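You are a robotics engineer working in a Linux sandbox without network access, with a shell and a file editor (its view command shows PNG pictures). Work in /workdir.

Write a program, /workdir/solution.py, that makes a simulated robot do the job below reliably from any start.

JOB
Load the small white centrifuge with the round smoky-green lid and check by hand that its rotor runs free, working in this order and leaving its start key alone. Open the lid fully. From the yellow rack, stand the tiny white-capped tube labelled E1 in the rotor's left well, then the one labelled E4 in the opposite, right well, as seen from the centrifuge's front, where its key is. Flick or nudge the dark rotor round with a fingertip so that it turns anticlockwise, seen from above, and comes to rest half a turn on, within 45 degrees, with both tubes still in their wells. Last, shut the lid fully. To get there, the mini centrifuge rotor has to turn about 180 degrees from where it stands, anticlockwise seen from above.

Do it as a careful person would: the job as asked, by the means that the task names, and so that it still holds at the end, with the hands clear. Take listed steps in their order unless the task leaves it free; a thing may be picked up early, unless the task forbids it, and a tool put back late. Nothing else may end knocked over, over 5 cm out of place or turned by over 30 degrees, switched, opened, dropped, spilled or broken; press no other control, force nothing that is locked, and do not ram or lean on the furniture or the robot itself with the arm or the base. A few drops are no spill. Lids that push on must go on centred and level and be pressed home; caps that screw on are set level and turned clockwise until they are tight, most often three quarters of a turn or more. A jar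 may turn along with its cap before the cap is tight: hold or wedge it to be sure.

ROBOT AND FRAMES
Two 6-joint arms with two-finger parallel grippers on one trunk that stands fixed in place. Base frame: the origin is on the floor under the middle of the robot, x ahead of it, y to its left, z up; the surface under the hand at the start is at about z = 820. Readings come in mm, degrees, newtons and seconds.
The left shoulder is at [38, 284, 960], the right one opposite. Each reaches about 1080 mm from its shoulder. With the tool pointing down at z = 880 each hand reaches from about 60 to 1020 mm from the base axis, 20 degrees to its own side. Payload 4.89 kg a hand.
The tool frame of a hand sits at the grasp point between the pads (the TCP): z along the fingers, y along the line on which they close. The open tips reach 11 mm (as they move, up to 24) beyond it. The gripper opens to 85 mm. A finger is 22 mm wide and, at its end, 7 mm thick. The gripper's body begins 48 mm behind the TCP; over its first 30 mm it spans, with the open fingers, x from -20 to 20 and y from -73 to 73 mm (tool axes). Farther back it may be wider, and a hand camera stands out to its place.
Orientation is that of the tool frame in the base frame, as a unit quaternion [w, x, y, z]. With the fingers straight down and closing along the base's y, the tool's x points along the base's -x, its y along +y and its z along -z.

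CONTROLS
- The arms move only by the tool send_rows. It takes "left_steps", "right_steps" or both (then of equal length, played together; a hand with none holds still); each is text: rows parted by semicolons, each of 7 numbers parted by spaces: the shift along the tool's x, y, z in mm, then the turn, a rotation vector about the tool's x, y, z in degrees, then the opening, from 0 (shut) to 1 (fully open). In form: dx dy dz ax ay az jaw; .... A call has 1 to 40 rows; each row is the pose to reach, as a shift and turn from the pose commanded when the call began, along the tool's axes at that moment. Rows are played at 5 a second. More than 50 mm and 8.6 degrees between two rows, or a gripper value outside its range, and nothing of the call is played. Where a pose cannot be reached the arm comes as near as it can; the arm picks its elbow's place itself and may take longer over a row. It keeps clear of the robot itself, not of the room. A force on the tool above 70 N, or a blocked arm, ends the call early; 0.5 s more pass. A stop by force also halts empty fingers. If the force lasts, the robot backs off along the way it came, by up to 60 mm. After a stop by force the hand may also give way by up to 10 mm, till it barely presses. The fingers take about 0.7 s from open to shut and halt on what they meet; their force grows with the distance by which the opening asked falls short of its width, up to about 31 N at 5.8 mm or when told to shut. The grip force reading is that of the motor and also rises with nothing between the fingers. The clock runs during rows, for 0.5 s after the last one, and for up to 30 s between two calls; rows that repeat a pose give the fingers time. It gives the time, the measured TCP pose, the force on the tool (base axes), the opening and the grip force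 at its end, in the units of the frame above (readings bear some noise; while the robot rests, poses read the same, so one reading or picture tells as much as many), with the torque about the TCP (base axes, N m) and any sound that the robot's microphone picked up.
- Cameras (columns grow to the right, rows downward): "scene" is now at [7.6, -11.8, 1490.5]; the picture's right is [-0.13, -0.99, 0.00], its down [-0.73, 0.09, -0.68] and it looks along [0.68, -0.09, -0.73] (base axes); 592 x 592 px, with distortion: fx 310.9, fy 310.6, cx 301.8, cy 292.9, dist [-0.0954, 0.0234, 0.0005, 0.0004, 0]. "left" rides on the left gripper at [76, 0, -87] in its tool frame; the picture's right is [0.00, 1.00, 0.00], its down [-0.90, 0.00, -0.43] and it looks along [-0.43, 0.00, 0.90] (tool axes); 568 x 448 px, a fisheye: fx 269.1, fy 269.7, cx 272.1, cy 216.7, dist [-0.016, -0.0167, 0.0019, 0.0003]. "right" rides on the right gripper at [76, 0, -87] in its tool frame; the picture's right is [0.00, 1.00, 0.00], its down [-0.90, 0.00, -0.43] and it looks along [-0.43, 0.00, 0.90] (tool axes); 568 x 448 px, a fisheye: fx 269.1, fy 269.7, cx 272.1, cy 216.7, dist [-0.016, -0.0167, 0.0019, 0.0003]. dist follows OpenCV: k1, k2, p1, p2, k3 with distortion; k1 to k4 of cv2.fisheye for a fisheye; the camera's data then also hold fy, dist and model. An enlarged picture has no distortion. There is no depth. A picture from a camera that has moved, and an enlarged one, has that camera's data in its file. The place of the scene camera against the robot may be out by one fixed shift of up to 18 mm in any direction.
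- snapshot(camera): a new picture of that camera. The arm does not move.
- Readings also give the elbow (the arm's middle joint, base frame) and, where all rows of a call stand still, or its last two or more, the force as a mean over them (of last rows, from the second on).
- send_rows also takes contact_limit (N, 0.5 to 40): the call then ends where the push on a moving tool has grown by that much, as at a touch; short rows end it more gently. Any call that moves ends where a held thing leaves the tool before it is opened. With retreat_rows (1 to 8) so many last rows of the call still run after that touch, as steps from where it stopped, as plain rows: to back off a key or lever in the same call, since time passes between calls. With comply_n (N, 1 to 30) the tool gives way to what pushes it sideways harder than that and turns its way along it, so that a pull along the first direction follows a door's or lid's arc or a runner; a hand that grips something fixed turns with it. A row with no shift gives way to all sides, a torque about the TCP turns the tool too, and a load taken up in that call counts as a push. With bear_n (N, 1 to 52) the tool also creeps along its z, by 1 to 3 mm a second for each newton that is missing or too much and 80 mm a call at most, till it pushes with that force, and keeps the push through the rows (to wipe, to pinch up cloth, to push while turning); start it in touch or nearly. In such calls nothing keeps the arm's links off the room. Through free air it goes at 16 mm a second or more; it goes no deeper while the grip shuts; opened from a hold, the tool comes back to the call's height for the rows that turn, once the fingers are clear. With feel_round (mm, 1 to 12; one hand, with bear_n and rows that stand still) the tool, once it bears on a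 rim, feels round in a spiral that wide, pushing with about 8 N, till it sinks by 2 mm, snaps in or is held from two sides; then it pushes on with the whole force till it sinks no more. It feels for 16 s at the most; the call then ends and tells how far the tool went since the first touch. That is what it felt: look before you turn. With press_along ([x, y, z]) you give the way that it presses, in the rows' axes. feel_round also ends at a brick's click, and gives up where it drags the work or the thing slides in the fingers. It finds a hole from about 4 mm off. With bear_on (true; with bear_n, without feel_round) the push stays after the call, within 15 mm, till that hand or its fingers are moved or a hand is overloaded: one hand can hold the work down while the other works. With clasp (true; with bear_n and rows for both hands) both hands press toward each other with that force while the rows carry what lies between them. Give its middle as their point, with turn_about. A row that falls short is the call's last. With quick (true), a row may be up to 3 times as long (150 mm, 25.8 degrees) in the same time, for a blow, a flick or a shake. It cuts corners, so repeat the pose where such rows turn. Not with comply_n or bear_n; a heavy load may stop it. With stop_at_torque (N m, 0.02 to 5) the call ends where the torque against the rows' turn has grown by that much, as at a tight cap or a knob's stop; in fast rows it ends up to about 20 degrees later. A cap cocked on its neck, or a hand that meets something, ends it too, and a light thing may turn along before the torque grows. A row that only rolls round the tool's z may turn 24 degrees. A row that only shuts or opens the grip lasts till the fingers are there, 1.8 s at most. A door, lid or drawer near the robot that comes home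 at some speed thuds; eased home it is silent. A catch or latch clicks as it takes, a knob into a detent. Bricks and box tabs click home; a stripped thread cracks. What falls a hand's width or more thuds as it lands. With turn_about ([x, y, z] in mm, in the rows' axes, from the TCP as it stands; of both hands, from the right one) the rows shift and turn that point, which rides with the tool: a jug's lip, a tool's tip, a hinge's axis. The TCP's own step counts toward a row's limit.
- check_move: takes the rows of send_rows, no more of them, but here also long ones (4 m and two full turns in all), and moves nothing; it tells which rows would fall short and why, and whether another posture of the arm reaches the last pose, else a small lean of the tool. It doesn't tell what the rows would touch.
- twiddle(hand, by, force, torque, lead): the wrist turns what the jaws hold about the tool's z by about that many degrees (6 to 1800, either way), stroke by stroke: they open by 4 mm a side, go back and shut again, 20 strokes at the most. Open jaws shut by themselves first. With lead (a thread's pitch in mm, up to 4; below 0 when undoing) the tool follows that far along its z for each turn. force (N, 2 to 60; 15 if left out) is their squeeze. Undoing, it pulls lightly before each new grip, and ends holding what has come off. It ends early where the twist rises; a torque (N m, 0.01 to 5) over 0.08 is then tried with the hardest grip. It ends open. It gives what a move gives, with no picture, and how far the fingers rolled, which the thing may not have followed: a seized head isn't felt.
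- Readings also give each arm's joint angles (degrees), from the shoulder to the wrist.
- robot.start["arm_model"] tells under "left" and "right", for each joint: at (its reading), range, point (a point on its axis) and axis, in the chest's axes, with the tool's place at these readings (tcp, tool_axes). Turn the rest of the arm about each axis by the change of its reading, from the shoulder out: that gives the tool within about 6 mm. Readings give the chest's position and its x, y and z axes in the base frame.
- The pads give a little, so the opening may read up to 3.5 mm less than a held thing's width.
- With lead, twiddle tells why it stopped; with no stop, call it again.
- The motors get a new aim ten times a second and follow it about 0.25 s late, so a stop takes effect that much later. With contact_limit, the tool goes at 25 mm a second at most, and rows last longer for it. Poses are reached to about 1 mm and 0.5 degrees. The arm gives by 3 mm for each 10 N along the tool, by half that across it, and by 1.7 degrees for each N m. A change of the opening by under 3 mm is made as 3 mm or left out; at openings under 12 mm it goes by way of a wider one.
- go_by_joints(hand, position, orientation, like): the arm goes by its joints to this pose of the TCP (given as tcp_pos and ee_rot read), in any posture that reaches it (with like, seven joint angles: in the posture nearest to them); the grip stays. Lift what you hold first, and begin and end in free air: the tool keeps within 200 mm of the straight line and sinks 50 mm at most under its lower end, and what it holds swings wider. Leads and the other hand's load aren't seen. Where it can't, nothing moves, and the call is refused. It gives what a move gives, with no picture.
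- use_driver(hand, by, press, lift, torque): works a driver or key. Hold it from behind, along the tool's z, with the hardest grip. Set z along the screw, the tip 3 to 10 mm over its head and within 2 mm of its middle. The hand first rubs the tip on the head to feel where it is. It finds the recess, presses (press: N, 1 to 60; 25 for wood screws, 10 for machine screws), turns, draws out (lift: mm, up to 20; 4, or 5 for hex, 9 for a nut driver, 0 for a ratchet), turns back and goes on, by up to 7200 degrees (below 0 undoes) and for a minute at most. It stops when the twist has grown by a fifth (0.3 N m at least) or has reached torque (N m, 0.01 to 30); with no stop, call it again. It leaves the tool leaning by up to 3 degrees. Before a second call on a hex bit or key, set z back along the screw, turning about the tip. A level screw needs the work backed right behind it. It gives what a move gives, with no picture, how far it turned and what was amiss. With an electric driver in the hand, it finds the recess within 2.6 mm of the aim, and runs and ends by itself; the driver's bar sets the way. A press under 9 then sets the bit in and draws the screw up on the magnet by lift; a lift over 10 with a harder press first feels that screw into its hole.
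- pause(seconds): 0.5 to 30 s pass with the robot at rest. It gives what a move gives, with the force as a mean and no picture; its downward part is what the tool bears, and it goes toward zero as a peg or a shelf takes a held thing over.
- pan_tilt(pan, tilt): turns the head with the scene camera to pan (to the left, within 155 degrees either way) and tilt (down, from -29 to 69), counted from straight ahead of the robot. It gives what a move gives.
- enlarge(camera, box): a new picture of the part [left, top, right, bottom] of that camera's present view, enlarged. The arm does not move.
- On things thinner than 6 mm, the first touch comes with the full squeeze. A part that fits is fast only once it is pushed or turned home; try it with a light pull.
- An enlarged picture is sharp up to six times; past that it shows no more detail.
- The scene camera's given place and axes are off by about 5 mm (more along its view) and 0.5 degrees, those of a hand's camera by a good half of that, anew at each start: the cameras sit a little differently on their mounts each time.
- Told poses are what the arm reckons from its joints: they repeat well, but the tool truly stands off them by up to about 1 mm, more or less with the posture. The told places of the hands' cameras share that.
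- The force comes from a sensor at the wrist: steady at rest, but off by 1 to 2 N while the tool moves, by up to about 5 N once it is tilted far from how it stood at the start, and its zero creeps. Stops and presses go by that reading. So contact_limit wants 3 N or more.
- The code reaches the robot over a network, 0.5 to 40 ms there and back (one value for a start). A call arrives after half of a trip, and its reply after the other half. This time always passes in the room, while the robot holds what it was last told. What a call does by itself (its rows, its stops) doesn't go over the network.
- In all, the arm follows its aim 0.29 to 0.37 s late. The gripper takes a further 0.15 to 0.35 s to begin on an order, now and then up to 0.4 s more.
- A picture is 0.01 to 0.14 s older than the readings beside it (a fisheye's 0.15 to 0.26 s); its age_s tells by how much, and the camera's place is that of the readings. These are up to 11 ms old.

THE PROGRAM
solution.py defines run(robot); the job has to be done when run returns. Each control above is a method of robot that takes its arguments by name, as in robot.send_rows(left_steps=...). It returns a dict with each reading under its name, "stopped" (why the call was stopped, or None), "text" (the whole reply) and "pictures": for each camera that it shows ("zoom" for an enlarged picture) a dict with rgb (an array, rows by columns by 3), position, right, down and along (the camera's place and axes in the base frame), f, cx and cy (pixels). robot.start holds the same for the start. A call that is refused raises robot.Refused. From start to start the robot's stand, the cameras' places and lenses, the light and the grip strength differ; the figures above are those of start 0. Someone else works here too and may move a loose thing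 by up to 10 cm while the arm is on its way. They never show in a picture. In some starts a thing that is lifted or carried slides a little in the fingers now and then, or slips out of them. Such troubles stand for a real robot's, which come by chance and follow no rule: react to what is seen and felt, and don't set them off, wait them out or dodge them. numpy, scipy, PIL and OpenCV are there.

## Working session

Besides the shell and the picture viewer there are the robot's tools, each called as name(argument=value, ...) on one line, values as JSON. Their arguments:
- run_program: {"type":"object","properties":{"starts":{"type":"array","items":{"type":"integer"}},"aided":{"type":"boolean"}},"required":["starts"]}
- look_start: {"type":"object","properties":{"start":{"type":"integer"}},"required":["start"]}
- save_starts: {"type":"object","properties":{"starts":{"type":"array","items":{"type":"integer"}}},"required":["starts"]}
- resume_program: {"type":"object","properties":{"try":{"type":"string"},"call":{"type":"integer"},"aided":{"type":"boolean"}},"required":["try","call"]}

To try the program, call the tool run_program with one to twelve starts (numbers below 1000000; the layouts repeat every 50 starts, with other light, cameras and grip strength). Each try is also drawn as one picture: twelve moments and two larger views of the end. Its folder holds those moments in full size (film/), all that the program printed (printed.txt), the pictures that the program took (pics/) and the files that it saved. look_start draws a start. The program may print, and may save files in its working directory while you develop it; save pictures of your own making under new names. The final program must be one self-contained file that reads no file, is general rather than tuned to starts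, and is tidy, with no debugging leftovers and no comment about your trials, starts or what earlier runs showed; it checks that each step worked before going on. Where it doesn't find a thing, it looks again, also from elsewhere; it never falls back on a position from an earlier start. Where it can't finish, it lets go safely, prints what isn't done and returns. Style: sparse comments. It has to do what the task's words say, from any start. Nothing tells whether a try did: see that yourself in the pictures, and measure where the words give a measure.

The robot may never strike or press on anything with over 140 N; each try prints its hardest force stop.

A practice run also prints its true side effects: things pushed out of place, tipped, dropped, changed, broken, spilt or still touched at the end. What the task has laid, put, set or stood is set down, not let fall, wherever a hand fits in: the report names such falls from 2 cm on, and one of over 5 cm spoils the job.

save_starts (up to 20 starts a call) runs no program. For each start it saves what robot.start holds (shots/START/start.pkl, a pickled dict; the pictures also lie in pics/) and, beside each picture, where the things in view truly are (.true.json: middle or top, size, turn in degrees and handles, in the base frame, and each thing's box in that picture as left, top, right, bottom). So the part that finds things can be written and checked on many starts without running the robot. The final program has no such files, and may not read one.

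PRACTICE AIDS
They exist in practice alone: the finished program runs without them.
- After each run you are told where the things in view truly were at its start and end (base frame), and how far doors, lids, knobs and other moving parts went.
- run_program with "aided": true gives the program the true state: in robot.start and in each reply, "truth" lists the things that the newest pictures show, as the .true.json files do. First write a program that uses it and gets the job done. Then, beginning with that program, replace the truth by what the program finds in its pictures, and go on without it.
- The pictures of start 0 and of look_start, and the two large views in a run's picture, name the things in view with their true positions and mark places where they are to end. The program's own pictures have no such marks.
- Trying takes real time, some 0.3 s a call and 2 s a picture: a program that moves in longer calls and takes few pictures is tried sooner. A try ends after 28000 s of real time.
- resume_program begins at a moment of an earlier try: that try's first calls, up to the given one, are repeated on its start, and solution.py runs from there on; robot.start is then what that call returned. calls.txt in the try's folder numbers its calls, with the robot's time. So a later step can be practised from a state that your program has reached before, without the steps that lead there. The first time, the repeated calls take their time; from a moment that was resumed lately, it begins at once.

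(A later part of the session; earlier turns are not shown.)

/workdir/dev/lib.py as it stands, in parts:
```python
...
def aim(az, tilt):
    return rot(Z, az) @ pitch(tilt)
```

```bash
cd /workdir; ls; ls dev runs; cat dev/lib.py; cat dev/e7.py; cat dev/geo.py; cat dev/mont.py
```

```text
dev
m.png
pics
runs
shots
solution.py
start0
dev:
e1.py
e2.py
e3.py
e4.py
e5.py
e6.py
e7.py
geo.py
lib.py
mont.py

runs:
002_start1
004_start0
005_start0
006_start0
007_start0
008_start0
009_start0
010_start0
011_start1
011_start2
import numpy as np, cv2, pickle, time
from scipy.spatial.transform import Rotation as Rot

DOWN = np.array([[-1., 0, 0], [0, 1, 0], [0, 0, -1]])
def rot(axis, deg):
    a = np.asarray(axis, float)
    return Rot.from_rotvec(a / np.linalg.norm(a) * np.radians(deg)).as_matrix()
X, Y, Z = np.eye(3)
np.set_printoptions(precision=2, suppress=True, linewidth=200)

class Arm:
    def __init__(s, robot, hand, r=None):
        s.robot, s.hand = robot, hand
        s.read(r or robot.start)
        s.sync()
        s.jaw = min(1.0, s.opening / 85)
    def sync(s):
        s.cp, s.cR = s.p.copy(), s.R.copy()
    def read(s, r):
        h = s.hand
        s.r = r
        s.p = np.array(r[h + '_tcp_pos'], float)
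        w, x, y, z = r[h + '_ee_rot']
        s.R = Rot.from_quat([x, y, z, w]).as_matrix()
        s.f = np.array(r[h + '_ft_force'], float)
        s.opening = r[h + '_opening']
        return r
    def rows(s, poses, free=False, **kw):
        out = []
        for p, R, j in poses:
            d = s.cR.T @ (np.asarray(p) - s.cp)
            a = np.degrees(Rot.from_matrix(s.cR.T @ R).as_rotvec())
            out.append(' '.join('%.3f' % v for v in [*d, *a, j]))
        s.jaw = poses[-1][2]
        r = s.read(s.robot.send_rows(**{s.hand + '_steps': '; '.join(out)}, **kw))
        s.cp, s.cR = np.array(poses[-1][0], float), poses[-1][1]
        print(s.hand[0], len(out), 'want', np.round(poses[-1][0], 1), 'err', s.p - s.cp, 'ang', np.degrees(Rot.from_matrix(s.R @ s.cR.T).as_rotvec()), 'f', s.f, r.get(s.hand + '_mean force'), 'open', s.opening, r[s.hand + '_finger_force'], 'stop', r['stopped'], 't', r['time_s'], [l for l in r['text'].split('\n') if not l.startswith(('left', 'right', 'chest', 'head', 'time', 'stopped'))])
        if r['stopped'] or 'bear_n' in kw or (free and np.linalg.norm(s.p - s.cp) > 2.5): s.sync()
        return r
    def path(s, p0, R0, p, R, jaw, step, turn):
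        rv = Rot.from_matrix(R0.T @ R).as_rotvec()
        n = int(max(1, np.ceil(np.linalg.norm(p - p0) / step), np.ceil(np.degrees(np.linalg.norm(rv)) / turn)))
        return [(p0 + (p - p0) * k / n, R0 @ Rot.from_rotvec(rv * k / n).as_matrix(), jaw) for k in range(1, n + 1)]
    def go(s, p=None, R=None, jaw=None, step=30, turn=7, hold=1, **kw):
        p = s.cp if p is None else np.asarray(p, float)
        R = s.cR if R is None else R
        jaw = s.jaw if jaw is None else jaw
        poses = s.path(s.cp, s.cR, p, R, jaw, step, turn)
        poses += poses[-1:] * hold
        for i in range(0, len(poses), 40):
            r = s.rows(poses[i:i + 40], **kw)
            if r['stopped']: break
        return r
    def settle(s, p, R=None, tol=0.3, **kw):
        s.go(p, R, **kw)
        for _ in range(3):
            e = np.asarray(p) - s.p
            if np.abs(e).max() <= tol: break
            s.go(s.cp + e * 0.8, hold=1)
    def save(s, name, r, cam=None):
        pic = r['pictures'][cam or s.hand]
        s.t = r
        pickle.dump(dict(pic=pic, p=s.p, R=s.R, truth=r.get('truth')), open(name + '.pkl', 'wb'))
        cv2.imwrite(name + '.png', pic['rgb'][..., ::-1])
        return pic
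    def snap(s, name, cam=None):
        return s.save(name, s.robot.snapshot(camera=cam or s.hand), cam)
    def zoom(s, name, box, cam=None):
        return s.save(name, s.robot.enlarge(camera=cam or s.hand, box=[int(b) for b in box]), 'zoom')

def project(pic, P):
    P = np.atleast_2d(np.asarray(P, float)) - pic['position']
    c = np.stack([P @ pic['right'], P @ pic['down'], P @ pic['along']], -1)
    model = pic.get('model')
    if model == 'fisheye':
        r = np.hypot(c[..., 0], c[..., 1]) + 1e-9
        t = np.arctan2(r, c[..., 2])
        k = pic['dist']
        td = t * (1 + k[0] * t**2 + k[1] * t**4 + k[2] * t**6 + k[3] * t**8)
        x, y = c[..., 0] * td / r, c[..., 1] * td / r
    else:
        x, y = c[..., 0] / c[..., 2], c[..., 1] / c[..., 2]
        if model == 'radial':
            k1, k2, p1, p2, k3 = pic['dist']
            r2 = x * x + y * y
            g = 1 + k1 * r2 + k2 * r2**2 + k3 * r2**3
            x, y = x * g + 2 * p1 * x * y + p2 * (r2 + 2 * x * x), y * g + p1 * (r2 + 2 * y * y) + 2 * p2 * x * y
    return np.stack([pic['f'] * x + pic['cx'], pic.get('fy', pic['f']) * y + pic['cy']], -1)

def box_at(pic, P, half):
    u, v = project(pic, P)[0]
    return [u - half, v - half, u + half, v + half]
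def truth(r, name):
    return [t for t in r.get('truth') or [] if t['name'] == name]
def show(r, keys=('micro', 'centri')):
    for t in r.get('truth') or []:
        if any(k in t['name'] for k in keys):
            print('   T', t['name'], {k: v for k, v in t.items() if k in ('centre', 'top', 'now', 'yaw', 'tilt', 'foot_top_z', 'pivot')})
def pitch(d):
    return rot(Y, -d) @ DOWN
def aim(az, tilt):
    return rot(Z, az) @ pitch(tilt)
class Stop(Exception): pass
def run(robot):
    try: job(robot)
    except Stop as e: print('STOP', e)
def job(robot):
    a = Arm(robot, 'left'); o = Arm(robot, 'right')
    T = {}
    def note(r):
        tubes = []
        for t in r.get('truth') or []:
            if t['name'] == 'micro tube': tubes.append(t)
            T[t['name'].replace('mini centrifuge ', '')] = t
        T['tubes'] = tubes
        print('  TT', {k: (T[k].get('centre'), T[k].get('now', T[k].get('yaw'))) for k in ('lid', 'mini centrifuge', 'rotor', 'micro tube rack') if k in T}, [(t['centre'], t['tilt']) for t in tubes])
    def look(name, P, half, arm=a, cam=None):
        pic = dict(robot.start['pictures'][cam or arm.hand])
        if cam is None:
            R = arm.R; pic.update(position=arm.p + R @ [76, 0, -87], right=R[:, 1], down=R @ [-.9018, 0, -.4321], along=R @ [-.4321, 0, .9018])
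        else: pic = T['scene']
        b = np.array(box_at(pic, P, half)); h, w = pic['rgb'].shape[:2]
        b[[0, 2]] += max(0, -b[0]) - max(0, b[2] - w); b[[1, 3]] += max(0, -b[1]) - max(0, b[3] - h)
        arm.zoom(name, b, cam); note(arm.t)
    def must(r):
        if r['stopped']: raise Stop(r['stopped'])
    note(robot.start)
    a.go([430, 330, 1200]); o.go([430, -330, 1200])
    robot.pan_tilt(pan=0, tilt=42)
    T['scene'] = a.snap('scene', 'scene'); note(a.t)
    def frame():
        l = T['lid']; ax = np.array(l['axis']); yaw = np.degrees(np.arctan2(-ax[0], ax[1]))
        return np.array(l['pivot']), yaw
    H, yaw = frame()
    look('scene_z', H + [-130, 0, -40], 65, cam='scene')
    for k, az in enumerate((0, 60, -60)):
        H, yaw = frame()
        a.go(H + [-95, 0, 100], aim(az, 0))
        look('shut%d' % k, H + [-90, 0, -25], 140)
    rack = np.mean([t['centre'] for t in T['tubes']], 0) if len(T['tubes']) == 2 else H + [-233, 10, -83]
    a.go([rack[0], rack[1], 1030], aim(-60, 0))
    for k, az in enumerate((-60, 60, 0)):
        a.go([rack[0] + 10, rack[1], 945], aim(az, 0))
        look('rack%d' % k, rack + [5, 0, 0], 100)
    a.go(rack + [-40, 0, 70], pitch(25))
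    look('label', rack, 85)
    a.go(rack + [-40, 0, 200], DOWN)
    a.go(H + [-240, 130, 200], pitch(30))
    a.snap('pre'); note(a.t)
    H, yaw = frame(); W = rot(Z, yaw)
    Ro = aim(65 + yaw, 45)
    po = H + W @ [-162, -26, -67] - 24 * Ro[:, 2] + 8 * Z
    o.go(po + [-60, -90, 130], aim(30, 20), jaw=0)
    must(o.go(po + [0, -10, 25], Ro))
    o.go(po - 10 * Z, Ro, step=3, contact_limit=4)
    f0 = o.f
    print('touch', o.p - po)
    o.go(o.cp - 11 * Z, step=2, hold=3)
    print('PRESS', o.f - f0)
    p0 = H + W @ [-125, 0, 30]; R0 = aim(yaw, 55)
    a.go(p0 - 50 * R0[:, 2], R0)
    look('handle', H + W @ [-118, 0, 15], 110)
    must(a.go(p0, R0, step=15, contact_limit=6))
    fa = a.f
    a.go(jaw=0, hold=4)
    def at(t):
        Q = W @ rot(Y, t) @ W.T
        return H + Q @ (p0 - H), Q @ R0
    peak = 0
    for t in np.arange(1, 10, .4):
        r = a.rows([(*at(t), 0)])
        F = np.linalg.norm(a.f - fa); o.read(r); print('   PULL %.1f' % t, a.f - fa, o.f - f0, o.p - po)
        peak = max(peak, F)
        if F < 0.5 * peak and peak > 5: break
        if F > 45: raise Stop('too hard')
    print('CATCH', peak)
    a.rows([(*at(t), 0) for t in np.linspace(t, 12, 4)[1:]])
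    a.snap('crack'); note(a.t)
    if T['lid']['now'] < 5:
        a.rows([(*at(t), 0) for t in np.linspace(12, 0, 10)[1:]]); raise Stop('lid shut')
    must(a.rows([(*at(t), 0) for t in np.linspace(12, 55, 13)[1:]]))
    o.go(o.cp + [0, -5, 40], free=True); o.go([450, -330, 1100], aim(30, 20))
    a.go(jaw=1, hold=3)
    a.go(a.cp + 35 * Z)
    R = aim(yaw, 75)
    def up(t): return H + W @ (rot(Y, t) @ np.array([-135, 0, 0]) - 3 * X) - 24 * R[:, 2]
    a.go(H + W @ [-150, 0, 150], aim(yaw, 25))
    a.go(up(45) - 40 * W[:, 0], R, jaw=0)
    a.snap('half'); note(a.t); print('HALF', T['lid']['now'])
    a.go(up(45), R)
    must(a.rows([(up(t), R, 0) for t in np.linspace(45, 96, 18)[1:]]))
    a.rows([(up(t), R, 0) for t in np.linspace(96, 103, 12)[1:]], contact_limit=3)
    a.go(a.cp - 60 * W[:, 0])
    a.snap('open'); note(a.t); print('OPEN', T['lid']['now'])
    H, yaw = frame(); W = rot(Z, yaw)
    C = H + W @ [-78, 0, -932]
    a.go(C + [-40, 0, 1030], DOWN, jaw=1)
    for k, az in enumerate((60, -60, 0)):
        a.go(C + [0, 0, 985], aim(az, 0))
        look('rotor%d' % k, C + 890 * Z, 85)
    a.snap('wide'); note(a.t)
    tubes = sorted([t['centre'] for t in T['tubes']], key=lambda c: -c[1])
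    if len(tubes) < 2: tubes = [rack + 31 * Y, rack - 31 * Y]
    for k, name in enumerate(('left well', 'right well')):
        t = np.array([*tubes[k][:2], 0.])
        a.go(t + 1000 * Z, DOWN, jaw=0.4)
        for _ in range(3):
            a.go(t + 915 * Z)
            look('cap%d' % k, t + 860 * Z, 60)
            near = min(T['tubes'], key=lambda u: np.linalg.norm(np.array(u['centre'][:2]) - t[:2]), default=None)
            if near is None: raise Stop('tube gone')
            t2 = np.array([*near['centre'][:2], 0.])
            if np.linalg.norm(t2 - t) < 1.5: break
            print('MOVED'); t = t2
        must(a.go(t + 879 * Z, step=10))
        a.go(jaw=0, hold=4)
        look('grip%d' % k, t + 855 * Z, 55)
        w = np.array([*T[name]['top'][:2], 0.])
        for p, st in ((t + 910 * Z, 10), (t + 1000 * Z, 30), (w + 1000 * Z, 30)):
            r = a.go(p, step=st)
            if r['stopped']:
                robot.pause(seconds=2); a.snap('slip'); note(a.t); a.snap('slip_s', 'scene'); raise Stop(r['stopped'])
        look('high%d' % k, C + 900 * Z, 85)
        w = np.array([*T[name]['top'][:2], 0.])
        a.go(w + 955 * Z)
        look('hover%d' % k, w + 905 * Z, 60)
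        for d in ([0, 0], [1, 0], [-1, 0], [0, 1], [0, -1], [2, 0], [-2, 0], [1, 1], [-1, -1], [1, -1], [-1, 1]):
            a.go(w + [*d, 955])
            r = a.go(w + [*d, 922], step=2, contact_limit=3)
            print('INSERT', d, a.p[2])
            if a.p[2] < 935: break
            look('miss%d' % k, w + 905 * Z, 60)
        else: raise Stop('no insertion')
        a.go(jaw=0.25, hold=3)
        a.go(w + 985 * Z)
        a.go(C + 985 * Z, jaw=1)
        look('loaded%d' % k, C + 895 * Z, 85)
    C = np.array([*T['rotor']['centre'][:2], 0])
    def fin(phi, z, rad=31):
        return C + rot(Z, phi) @ X * rad + (z + 24) * Z, aim(phi - 180, 0), 0
    for k, w in enumerate((180, 90)):
        now = T['rotor']['now']; w0 = w + yaw + now - 90 * k; w1 = w + yaw + 90
        a.go(*fin(w0 - 34, 960))
        must(a.go(*fin(w0 - 34, 905)))
        must(a.go(*fin(w0 - 34, 890), step=3, contact_limit=3))
        must(a.rows([fin(p, 890) for p in np.linspace(w0 - 34, w1 - 28, 24)[1:]]))
        a.go(*fin(w1 - 32, 890))
        a.go(*fin(w1 - 32, 960))
        a.go(C + 985 * Z, DOWN, jaw=1)
        look('turned%d' % k, C + 895 * Z, 85)
    H, yaw = frame(); W = rot(Z, yaw)
    beta = 75
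    def edge(t): return H + W @ rot(Y, t) @ (np.array([-82., 0, 3]) + 71 * (rot(Z, -beta) @ -X))
    Q = W @ rot(Y, 100); u = Q @ (rot(Z, -beta) @ -X); n = Q @ Z
    z = (-u + n) / 2 ** .5; x = -(u + n) / 2 ** .5
    R = np.c_[x, np.cross(z, x), z]
    def hook(t): return edge(t) - x * 16 + z * (16 - 24)
    a.go(C + [-30, 60, 1040], DOWN, jaw=0)
    must(a.go(hook(100) - 70 * z, R))
    a.snap('hook0'); note(a.t)
    must(a.go(hook(100), R, step=5, contact_limit=4))
    must(a.rows([(hook(t), R, 0) for t in np.linspace(100, 54, 16)[1:]], contact_limit=8))
    a.go(a.cp + W @ [0, 30, 15])
    a.go(H + W @ [-150, 40, 160], aim(yaw, 20), jaw=1)
    a.go(H + W @ [-110, 0, 170], aim(yaw, 10), jaw=1)
    a.snap('half2'); note(a.t); print('HALF2', T['lid']['now'])
    p0 = H + W @ [-125, 0, 30]; R0 = aim(yaw, 55)
    p, R = at(55)
    a.go(p - 35 * R[:, 2], R)
    a.snap('half3'); note(a.t)
    must(a.go(p, R, step=10, contact_limit=5))
    a.go(jaw=0, hold=4)
    must(a.rows([(*at(t), 0) for t in np.linspace(55, 8, 14)[1:]]))
    fa = a.f
    for t in np.arange(7, -8, -1.):
        r = a.rows([(*at(t), 0)]); print('   PUSH %.1f' % t, a.f - fa, a.p - p0)
        if np.linalg.norm(a.f - fa) > 32: break
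    a.rows([(*at(0), 0)] * 2)
    a.go(jaw=1, hold=3)
    a.go(p0 - 50 * R0[:, 2], R0)
    a.snap('end0'); note(a.t)
    a.go(H + [-95, 0, 100], DOWN)
    look('end', H + [-90, 0, -25], 140)
    a.go([500, 250, 1150])
from lib import *
def rays(pic, uv):
    uv=np.atleast_2d(np.asarray(uv,float))
    K=np.array([[pic['f'],0,pic['cx']],[0,pic.get('fy',pic['f']),pic['cy']],[0,0,1]])
    m=pic.get('model')
    if m=='fisheye':
        x=(uv[:,0]-pic['cx'])/pic['f'];y=(uv[:,1]-pic['cy'])/pic['fy']
        td=np.hypot(x,y)+1e-9;t=td.copy();k=pic['dist']
        for _ in range(20): t=td/(1+k[0]*t**2+k[1]*t**4+k[2]*t**6+k[3]*t**8)
        c=np.c_[x/td*np.sin(t),y/td*np.sin(t),np.cos(t)]
    else:
        xy=cv2.undistortPoints(uv[:,None],K,np.array(pic['dist']) if m=='radial' else None)[:,0]
        c=np.c_[xy,np.ones(len(xy))]
    d=c@np.array([pic['right'],pic['down'],pic['along']])
    return d/np.linalg.norm(d,axis=1)[:,None]
def hit(pic,uv,val,ax=2):
    d=rays(pic,uv);p=np.array(pic['position'])
    return p+d*((val-p[ax])/d[:,ax])[:,None]
def tri(obs):
    A=np.zeros((3,3));b=np.zeros(3)
    for pic,uv in obs:
        d=rays(pic,uv)[0];M=np.eye(3)-np.outer(d,d);A+=M;b+=M@pic['position']
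    return np.linalg.solve(A,b)
def L(f): return pickle.load(open(f,'rb'))['pic']
def ortho(pic,c,half,res,z,u=-Y,v=-X):
    g=np.arange(-half,half+1e-6,res)
    a,b=np.meshgrid(g,g)
    P=np.array([c[0],c[1],z])+a[...,None]*u+b[...,None]*v
    uv=project(pic,P.reshape(-1,3)).reshape(*a.shape,2).astype(np.float32)
    return cv2.remap(pic['rgb'],uv[...,0],uv[...,1],cv2.INTER_CUBIC)
import sys,cv2,numpy as np
def mont(files,out,cols=3,h=None,rot=True):
    ims=[]
    for f in files:
        im=cv2.imread(f) if isinstance(f,str) else f
        if h: im=cv2.resize(im,(int(im.shape[1]*h/im.shape[0]),h),interpolation=cv2.INTER_CUBIC)
        im=im.copy()
        if isinstance(f,str): cv2.putText(im,f.split('/')[-1],(5,15),0,0.5,(0,255,255),1)
        ims.append(im)
    H=max(i.shape[0] for i in ims);W=max(i.shape[1] for i in ims)
    rows=(len(ims)+cols-1)//cols
    M=np.zeros((H*rows,W*cols,3),np.uint8)
    for k,i in enumerate(ims): M[k//cols*H:k//cols*H+i.shape[0],k%cols*W:k%cols*W+i.shape[1]]=i
    cv2.imwrite(out,M)
if __name__=='__main__':
    mont(sys.argv[2:],'/workdir/m.png',int(sys.argv[1]))
```

```bash
cd /workdir; ls runs/011_start1 runs/011_start1/* | head -80; cat runs/011_start1/printed.txt | cut -c1-260 | tail -40; ls shots/0 shots/0/pics; cat shots/0/pics/000_scene.true.json | head -c 5000
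```

```text
runs/011_start1/calls.txt
runs/011_start1/film.png
runs/011_start1/handle.pkl
runs/011_start1/handle.png
runs/011_start1/label.pkl
runs/011_start1/label.png
runs/011_start1/pre.pkl
runs/011_start1/pre.png
runs/011_start1/printed.txt
runs/011_start1/rack0.pkl
runs/011_start1/rack0.png
runs/011_start1/rack1.pkl
runs/011_start1/rack1.png
runs/011_start1/rack2.pkl
runs/011_start1/rack2.png
runs/011_start1/scene.pkl
runs/011_start1/scene.png
runs/011_start1/scene_z.pkl
runs/011_start1/scene_z.png
runs/011_start1/shut0.pkl
runs/011_start1/shut0.png
runs/011_start1/shut1.pkl
runs/011_start1/shut1.png
runs/011_start1/shut2.pkl
runs/011_start1/shut2.png
runs/011_start1/solution.py

runs/011_start1:
calls.txt
film
film.png
handle.pkl
handle.png
label.pkl
label.png
pics
pre.pkl
pre.png
printed.txt
rack0.pkl
rack0.png
rack1.pkl
rack1.png
rack2.pkl
rack2.png
scene.pkl
scene.png
scene_z.pkl
scene_z.png
shut0.pkl
shut0.png
shut1.pkl
shut1.png
shut2.pkl
shut2.png
solution.py

runs/011_start1/film:
00_0s.png
01_5s.png
02_5s.png
03_11s.png
04_18s.png
05_23s.png
06_23s.png
07_30s.png
08_36s.png
09_42s.png
10_42s.png
11_45s.png

runs/011_start1/pics:
000_left.json
000_left.png
000_right.json
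000_right.png
000_scene.json
000_scene.png
004_scene.json
004_scene.png
  TT {'lid': ([661.0, 0.0, 935.0], -0.0)} [([510.0, 41.0, 849.0], 0), ([510.0, -21.0, 849.0], 0)]
l 5 want [ 430.  330. 1200.] err [-0.6 -0.2  0.4] ang [0. 0. 0.] f [0.3 0.7 0.2] None open 85.1 0.1 stop None t 1.6 []
r 7 want [ 430. -330. 1200.] err [0.2 0.  0.1] ang [0.11 0.   0.  ] f [0.2 0.4 0.2] None open 85.1 0.0 stop None t 3.6 []
  TT {'lid': ([661.0, 0.0, 935.0], -0.0)} [([510.0, 41.0, 849.0], 0), ([510.0, -21.0, 849.0], 0)]
  TT {'lid': ([661.0, 0.0, 935.0], -0.0)} [([510.0, 41.0, 849.0], 0), ([510.0, -21.0, 849.0], 0)]
l 16 want [ 648.    0. 1032.] err [ 0.   0.3 -0.6] ang [0.11 0.11 0.  ] f [0.  0.5 0.1] None open 85.1 0.0 stop None t 8.7 []
  TT {'lid': ([661.0, 0.0, 935.0], -0.0), 'mini centrifuge': ([658.0, 0.0, 874.0], -90.0), 'micro tube rack': ([520.0, 10.0, 831.0], -90.0)} [([510.0, 41.0, 849.0], 0), ([510.0, -21.0, 849.0], 0)]
l 10 want [ 648.    0. 1032.] err [-0.1  0.5 -0.2] ang [0.1  0.06 0.1 ] f [ 0.3 -0.6  0.3] None open 85.1 0.0 stop None t 11.3 []
  TT {'lid': ([661.0, 0.0, 935.0], -0.0), 'mini centrifuge': ([658.0, 0.0, 874.0], -90.0), 'micro tube rack': ([520.0, 10.0, 831.0], -90.0)} [([510.0, 41.0, 849.0], 0), ([510.0, -21.0, 849.0], 0)]
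l 19 want [ 648.    0. 1032.] err [-0.1  0.6 -0.1] ang [-0.1   0.06 -0.  ] f [ 0.5 -0.7  0.4] None open 85.1 0.1 stop None t 15.8 []
  TT {'lid': ([661.0, 0.0, 935.0], -0.0), 'mini centrifuge': ([658.0, 0.0, 874.0], -90.0), 'micro tube rack': ([520.0, 10.0, 831.0], -90.0)} [([510.0, 41.0, 849.0], 0), ([510.0, -21.0, 849.0], 0)]
l 6 want [ 510.   10. 1030.] err [-0.9  0.5  0.3] ang [ 0.  0. -0.] f [ 0.6 -0.4  0.2] None open 85.1 0.0 stop None t 17.6 []
l 4 want [520.  10. 945.] err [ 0.   0.  -0.4] ang [ 0.06  0.1  -0.  ] f [-0.1  0.1  0.3] None open 85.1 0.0 stop None t 19.0 []
  TT {'lid': ([661.0, 0.0, 935.0], -0.0), 'mini centrifuge': ([658.0, 0.0, 874.0], -90.0), 'micro tube rack': ([520.0, 10.0, 831.0], -90.0)} [([510.0, 41.0, 849.0], 0), ([510.0, -21.0, 849.0], 0)]
l 19 want [520.  10. 945.] err [-0.1  0.5 -0.2] ang [0.1  0.06 0.1 ] f [ 0.4  0.4 -0.1] None open 85.1 0.1 stop None t 23.5 []
  TT {'lid': ([661.0, 0.0, 935.0], -0.0), 'mini centrifuge': ([658.0, 0.0, 874.0], -90.0), 'micro tube rack': ([520.0, 10.0, 831.0], -90.0)} [([510.0, 41.0, 849.0], 0), ([510.0, -21.0, 849.0], 0)]
l 10 want [520.  10. 945.] err [-0.1  0.4 -0.1] ang [-0.   -0.11  0.11] f [ 0.1 -0.1  0.3] None open 85.1 0.1 stop None t 26.1 []
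  TT {'lid': ([661.0, 0.0, 935.0], -0.0), 'mini centrifuge': ([658.0, 0.0, 874.0], -90.0), 'micro tube rack': ([520.0, 10.0, 831.0], -90.0)} [([510.0, 41.0, 849.0], 0), ([510.0, -21.0, 849.0], 0)]
l 5 want [470.  10. 919.] err [-0.5  0.6 -0.2] ang [-0.14  0.18  0.09] f [ 1.4 -0.6  0.4] None open 85.1 0.2 stop None t 27.7 []
  TT {'lid': ([661.0, 0.0, 935.0], -0.0), 'mini centrifuge': ([658.0, 0.0, 874.0], -90.0), 'micro tube rack': ([520.0, 10.0, 831.0], -90.0)} [([510.0, 41.0, 849.0], 0), ([510.0, -21.0, 849.0], 0)]
l 6 want [ 470.   10. 1049.] err [-0.7  0.5  0.2] ang [0.34 0.   0.11] f [-0.1 -0.4 -0.1] None open 85.1 0.1 stop None t 29.6 []
l 6 want [ 503.  130. 1132.] err [-0.6  0.4  0.1] ang [ 0.03 -0.02 -0.11] f [ 1.3 -0.9  0.7] None open 85.1 0.1 stop None t 31.4 []
  TT {'lid': ([661.0, 0.0, 935.0], -0.0), 'mini centrifuge': ([658.0, 0.0, 874.0], -90.0), 'micro tube rack': ([520.0, 10.0, 831.0], -90.0)} [([510.0, 41.0, 849.0], 0), ([510.0, -21.0, 849.0], 0)]
r 11 want [ 513.8 -131.4 1020. ] err [-0.43  0.18  0.53] ang [ 0.11  0.11 -0.07] f [-0.2  0.2  0.5] None open 0.0 31.2 stop None t 34.2 []
r 8 want [573.8 -51.4 915. ] err [-0.03  0.28  0.03] ang [ 0.06  0.3  -0.08] f [-1.1  0.  -0.4] None open 0.0 31.8 stop None t 36.4 []
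r 14 want [573.8 -41.4 880. ] err [-0.53 -1.92  9.33] ang [ 0.06  0.3  -0.08] f [-1.1  0.7 -0.3] None open 0.0 31.3 stop stopped in row 12 (right hand): the force on the tool changed by as much as was asked; the commanded pose now lies on the row's line, as fa
touch [-0.53 -1.92 -0.67]
r 9 want [573.3 -43.3 878.3] err [-0.2 -0.3 10.8] ang [ 0.74 -0.69 -0.04] f [-3.4  1.4 24.8] [-3.26, 1.3, 24.7] open 0.0 30.6 stop None t 41.8 []
PRESS [-2.3  0.7 25.1]
l 8 want [577.    0.  990.7] err [-1.14 -0.1   0.12] ang [ 0.11  0.23 -0.2 ] f [1.5 1.3 1.3] None open 85.1 0.2 stop None t 44.0 []
  TT {'lid': ([661.0, 0.0, 935.0], -0.0), 'mini centrifuge': ([658.0, 0.0, 874.0], -90.0), 'rotor': ([665.0, 0.0, 876.0], 0.0), 'micro tube rack': ([520.0, 10.0, 831.0], -90.0)} [([510.0, 41.0, 849.0], 0), ([510.0, -21.0, 849.0], 0)]
l 5 want [618.   0. 962.] err [-37.8  -0.   26.6] ang [-0.15  0.08 -0.46] f [1.3 0.2 1.4] None open 85.1 0.1 stop stopped in row 2 (left hand): the force on the tool changed by as much as was asked (hand on the other arm); the commanded pose now lies on the ro
STOP stopped in row 2 (left hand): the force on the tool changed by as much as was asked (hand on the other arm); the commanded pose now lies on the row's line, as far along as the tool got
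shots/0:
pics
start.pkl

shots/0/pics:
000_left.json
000_left.png
000_left.true.json
000_right.json
000_right.png
000_right.true.json
000_scene.json
000_scene.png
000_scene.true.json
{"time_s": 0.0, "things": [{"name": "mini centrifuge lid", "centre": [761.0, 50.0, 935.0], "handles": [[725.0, 50.0, 961.0]], "moves": "turns", "axis": [0.0, 1.0, 0.0], "pivot": [843.0, 50.0, 932.0], "now": -0.0, "shut_open": [0.0, 100.0], "box": [224, 218, 274, 251]}, {"name": "micro tube", "centre": [610.0, 91.0, 849.0], "size": [13.0, 13.0, 51.0], "yaw": -84.0, "tilt": 0, "foot_top_z": [824.0, 875.0], "box": [235, 286, 242, 297]}, {"name": "micro tube", "centre": [610.0, 29.0, 849.0], "size": [13.0, 13.0, 51.0], "yaw": -104.0, "tilt": 0, "foot_top_z": [824.0, 875.0], "box": [258, 284, 263, 298]}, {"name": "sample tube", "centre": [616.0, 242.0, 879.0], "size": [20.0, 20.0, 111.0], "yaw": -100.0, "tilt": 0, "foot_top_z": [824.0, 935.0], "box": [172, 273, 190, 306]}, {"name": "sample tube", "centre": [616.0, 271.0, 879.0], "size": [20.0, 20.0, 111.0], "yaw": -92.0, "tilt": 0, "foot_top_z": [824.0, 935.0], "box": [161, 274, 180, 306]}, {"name": "sample tube", "centre": [616.0, 300.0, 879.0], "size": [20.0, 20.0, 111.0], "yaw": -75.0, "tilt": 0, "foot_top_z": [824.0, 935.0], "box": [150, 275, 170, 307]}, {"name": "sample tube", "centre": [616.0, 329.0, 879.0], "size": [20.0, 20.0, 111.0], "yaw": -74.0, "tilt": 0, "foot_top_z": [824.0, 935.0], "box": [138, 276, 159, 307]}, {"name": "sample tube", "centre": [645.0, 329.0, 879.0], "size": [20.0, 20.0, 111.0], "yaw": -102.0, "tilt": 0, "foot_top_z": [824.0, 935.0], "box": [141, 269, 160, 301]}, {"name": "sample tube", "centre": [616.0, 358.0, 879.0], "size": [20.0, 20.0, 111.0], "yaw": -115.0, "tilt": 0, "foot_top_z": [824.0, 935.0], "box": [128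, 277, 150, 309]}, {"name": "sample tube", "centre": [645.0, 358.0, 879.0], "size": [20.0, 20.0, 111.0], "yaw": -101.0, "tilt": 0, "foot_top_z": [824.0, 935.0], "box": [131, 270, 150, 302]}, {"name": "block heater power switch", "centre": [694.0, 236.0, 866.0], "handles": [[691.0, 236.0, 856.0]], "moves": "turns", "axis": [0.0, -1.0, 0.0], "pivot": [696.0, 236.0, 866.0], "now": -7.0, "shut_open": [-7.0, 7.0], "box": [184, 268, 193, 278]}, {"name": "tube rack", "centre": [630.0, 300.0, 847.0], "size": [155.0, 58.0, 55.0], "yaw": -90.0, "tilt": 0, "foot_top_z": [820.0, 875.0], "box": [133, 279, 196, 313]}, {"name": "block heater setpoint dial", "centre": [691.0, 292.0, 862.0], "handles": [[691.0, 292.0, 862.0]], "moves": "turns", "axis": [1.0, 0.0, 0.0], "pivot": [700.0, 292.0, 862.0], "now": 0.0, "shut_open": [0.0, 270.0]}, {"name": "micro tube rack", "centre": [620.0, 60.0, 831.0], "size": [92.0, 41.0, 22.0], "yaw": -90.0, "tilt": 0, "foot_top_z": [820.0, 842.0], "box": [234, 286, 268, 304]}, {"name": "lab bottle", "centre": [950.0, 191.0, 1206.0], "size": [70.0, 70.0, 142.0], "yaw": -71.0, "tilt": 0, "foot_top_z": [1135.0, 1277.0], "box": [169, 89, 206, 148]}, {"name": "lab bottle", "centre": [949.0, 290.0, 1206.0], "size": [70.0, 70.0, 142.0], "yaw": -89.0, "tilt": 0, "foot_top_z": [1135.0, 1277.0], "box": [130, 92, 172, 152]}]}
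```

View /workdir/start0/pics/000_scene.png

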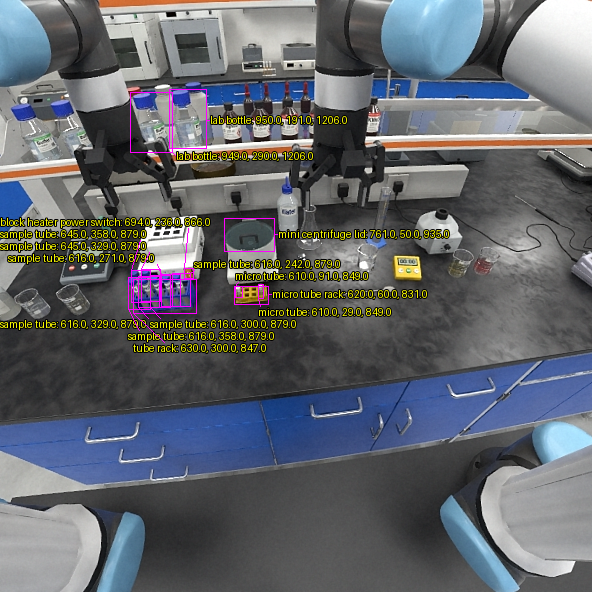

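```bash
cd /workdir; python dev/mont.py 3 runs/011_start1/handle.png runs/011_start1/film/11_45s.png runs/011_start1/scene_z.png runs/011_start1/shut0.png runs/011_start1/rack2.png runs/011_start1/label.png
```

```text
(no output)
```

View /workdir/m.png

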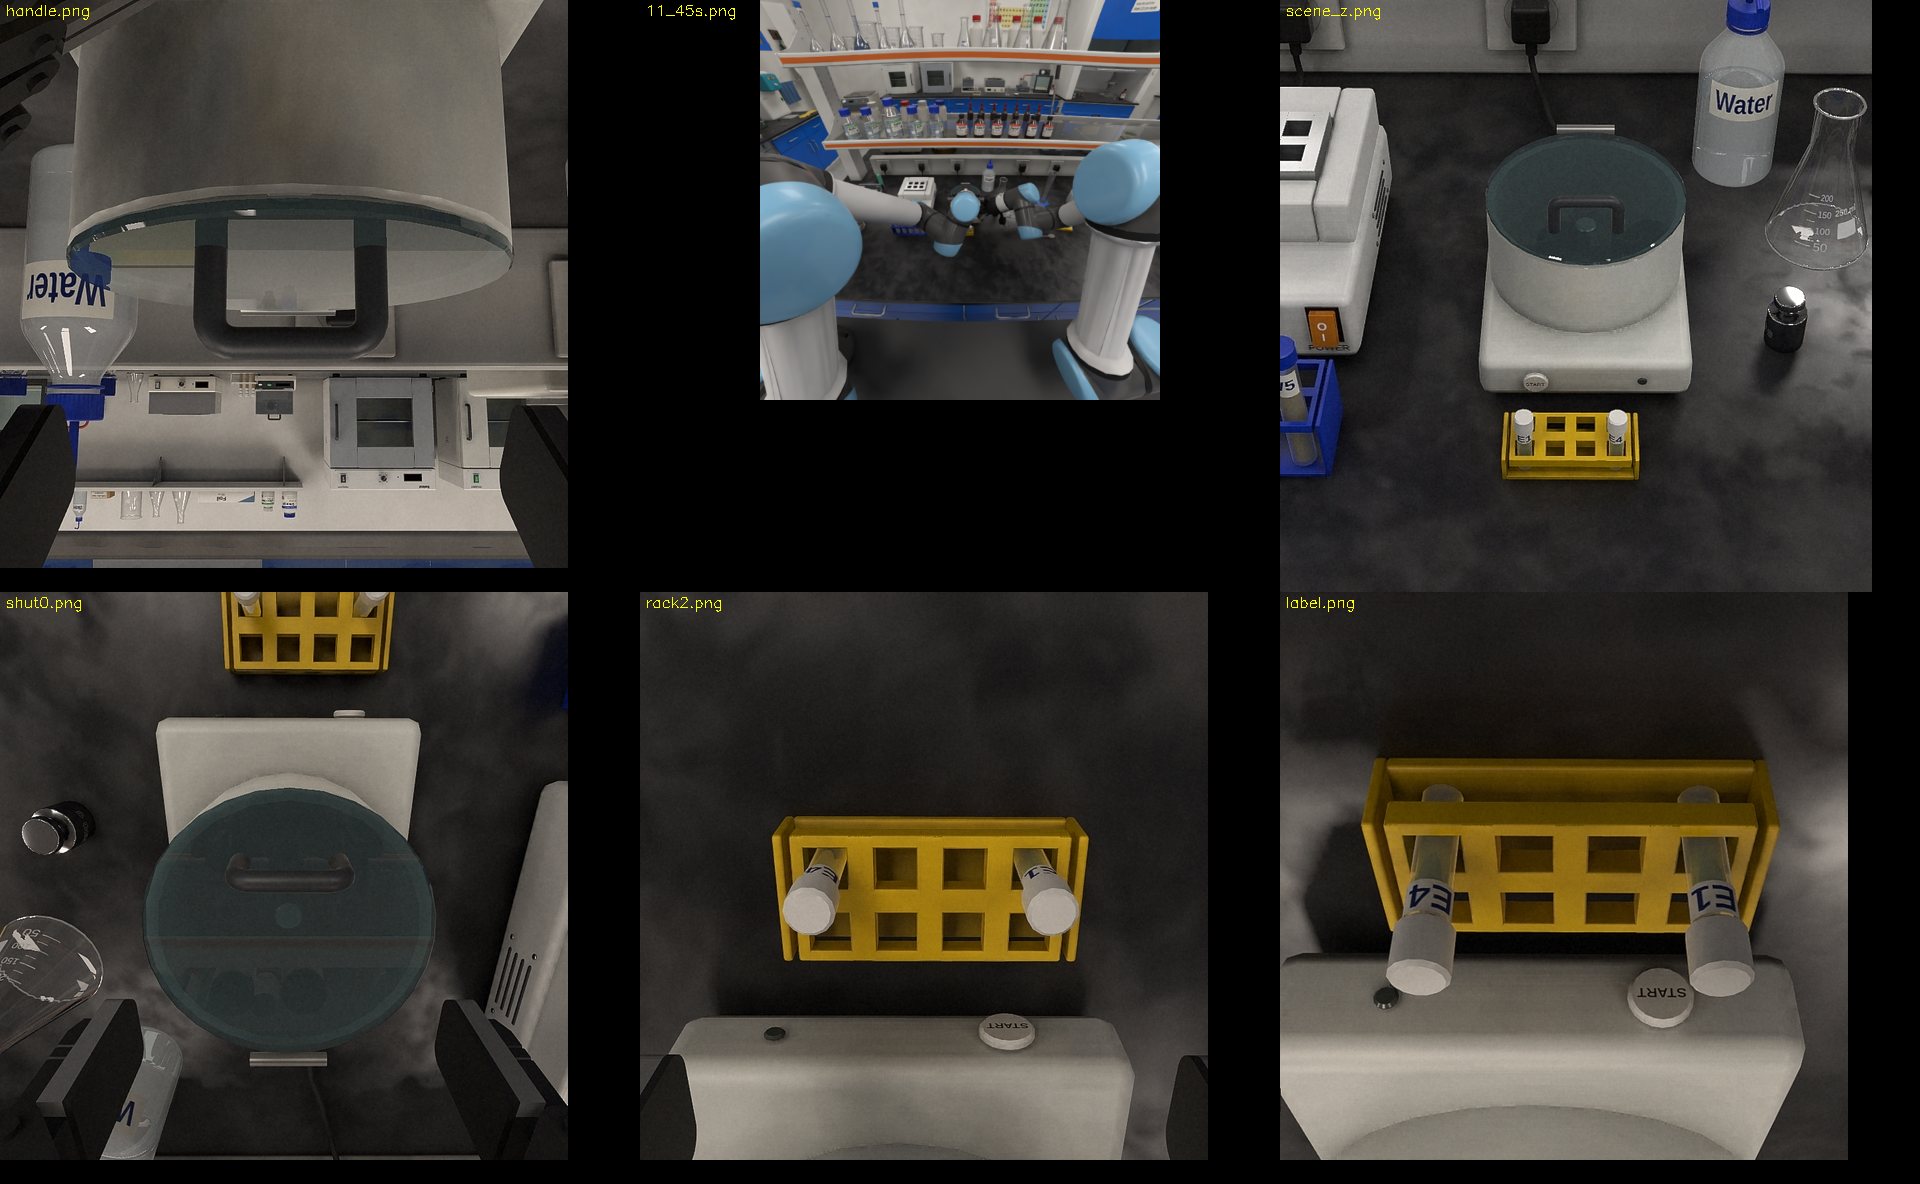

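```bash
cd /workdir/dev; cat > clr.py <<'E'
from lib import *
from scipy.spatial import cKDTree
def boxpts(x0,x1,y0,y1,z0,z1,st=4):
    g=[np.linspace(a,b,max(2,int((b-a)/st)+1)) for a,b in((x0,x1),(y0,y1),(z0,z1))]
    return np.stack(np.meshgrid(*g),-1).reshape(-1,3)
def grip(openw,camw=45):
    P=[]
    for z in np.arange(24,-100,-3.):
        d=24-z
        if openw==0:
            w=np.interp(d,[0,6,7,36,44,93,124],[6,6,12,12,24,63,45]);t=11 if d<36 else 20
            P.append(boxpts(-t,t,-w,w,z,z))
        elif z<12:
            w=np.interp(-z,[-11,20,48,78,100],[openw/2+7,openw/2+15,73,73,45]);t=11 if z>-20 else 20
            P.append(boxpts(-t,t,-w,w,z,z))
    a=np.radians(np.arange(0,360,6))
    for z in np.arange(-100,-260,-4.):
        r=37.5 if z>-150 else 48
        P.append(np.c_[r*np.cos(a),r*np.sin(a),a*0+z])
    P.append(boxpts(-53,-33,-25,25,-125,-75))
    P.append(boxpts(55,103,-camw,camw,-118,-76))
    return np.vstack(P)
if __name__=='__main__':
  GL=grip(85);GR=grip(0)
  for tip,az,tilt in [([-163,-41],65,45),([-162,-26],65,45),([-162,-35],75,45),([-162,-35],85,45),([-162,-35],75,50),([-162,-30],80,50),([-164,-30],85,50),([-164,-26],90,50),([-164,-35],90,50),([-164,-35],80,52)]:
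    Ro=aim(az,tilt);po=np.array([*tip,-67])-24*Ro[:,2]+4*Z
    A=GR@Ro.T+po
    T=cKDTree(A);R0=aim(0,55);p0=np.array([-125,0,30.])
    ds=[T.query(GL@R0.T+p0-k*R0[:,2])[0].min() for k in (0,15,30,50)]
    m=A[:,2]<8
    bowl=(np.hypot(A[m,0]+80,A[m,1])-71).min()
    print(tip,az,tilt,'left',np.round(ds),'bowl %.1f'%bowl,'lowest cam z %.0f'%(932+(boxpts(55,103,-45,45,-118,-76)@Ro.T+po)[:,2].min()), 'cam xy', (np.array([103,0,-76])@Ro.T+po)[:2]+[843,50])
E
python clr.py
```

```text
[-163, -41] 65 45 left [0. 1. 2. 8.] bowl 11.8 lowest cam z 867 cam xy [ 619.34 -121.09]
[-162, -26] 65 45 left [0. 0. 0. 1.] bowl 5.4 lowest cam z 867 cam xy [ 620.34 -106.09]
[-162, -35] 75 45 left [0. 1. 0. 8.] bowl 8.1 lowest cam z 867 cam xy [ 643.85 -123.65]
[-162, -35] 85 45 left [ 1.  1.  4. 13.] bowl 7.0 lowest cam z 867 cam xy [ 668.49 -128.  ]
[-162, -35] 75 50 left [ 2.  6. 10. 17.] bowl 8.9 lowest cam z 854 cam xy [ 644.04 -122.95]
[-162, -30] 80 50 left [ 1.  4.  9. 16.] bowl 6.1 lowest cam z 854 cam xy [ 656.2  -120.64]
[-164, -30] 85 50 left [ 1.  4. 10. 17.] bowl 7.4 lowest cam z 854 cam xy [ 666.55 -122.27]
[-164, -26] 90 50 left [ 1.  3.  8. 17.] bowl 4.4 lowest cam z 854 cam xy [ 679.   -118.81]
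[-164, -35] 90 50 left [ 4.  9. 15. 24.] bowl 9.0 lowest cam z 854 cam xy [ 679.   -127.81]
[-164, -35] 80 52 left [ 6. 10. 15. 23.] bowl 10.3 lowest cam z 849 cam xy [ 654.3  -125.05]
```

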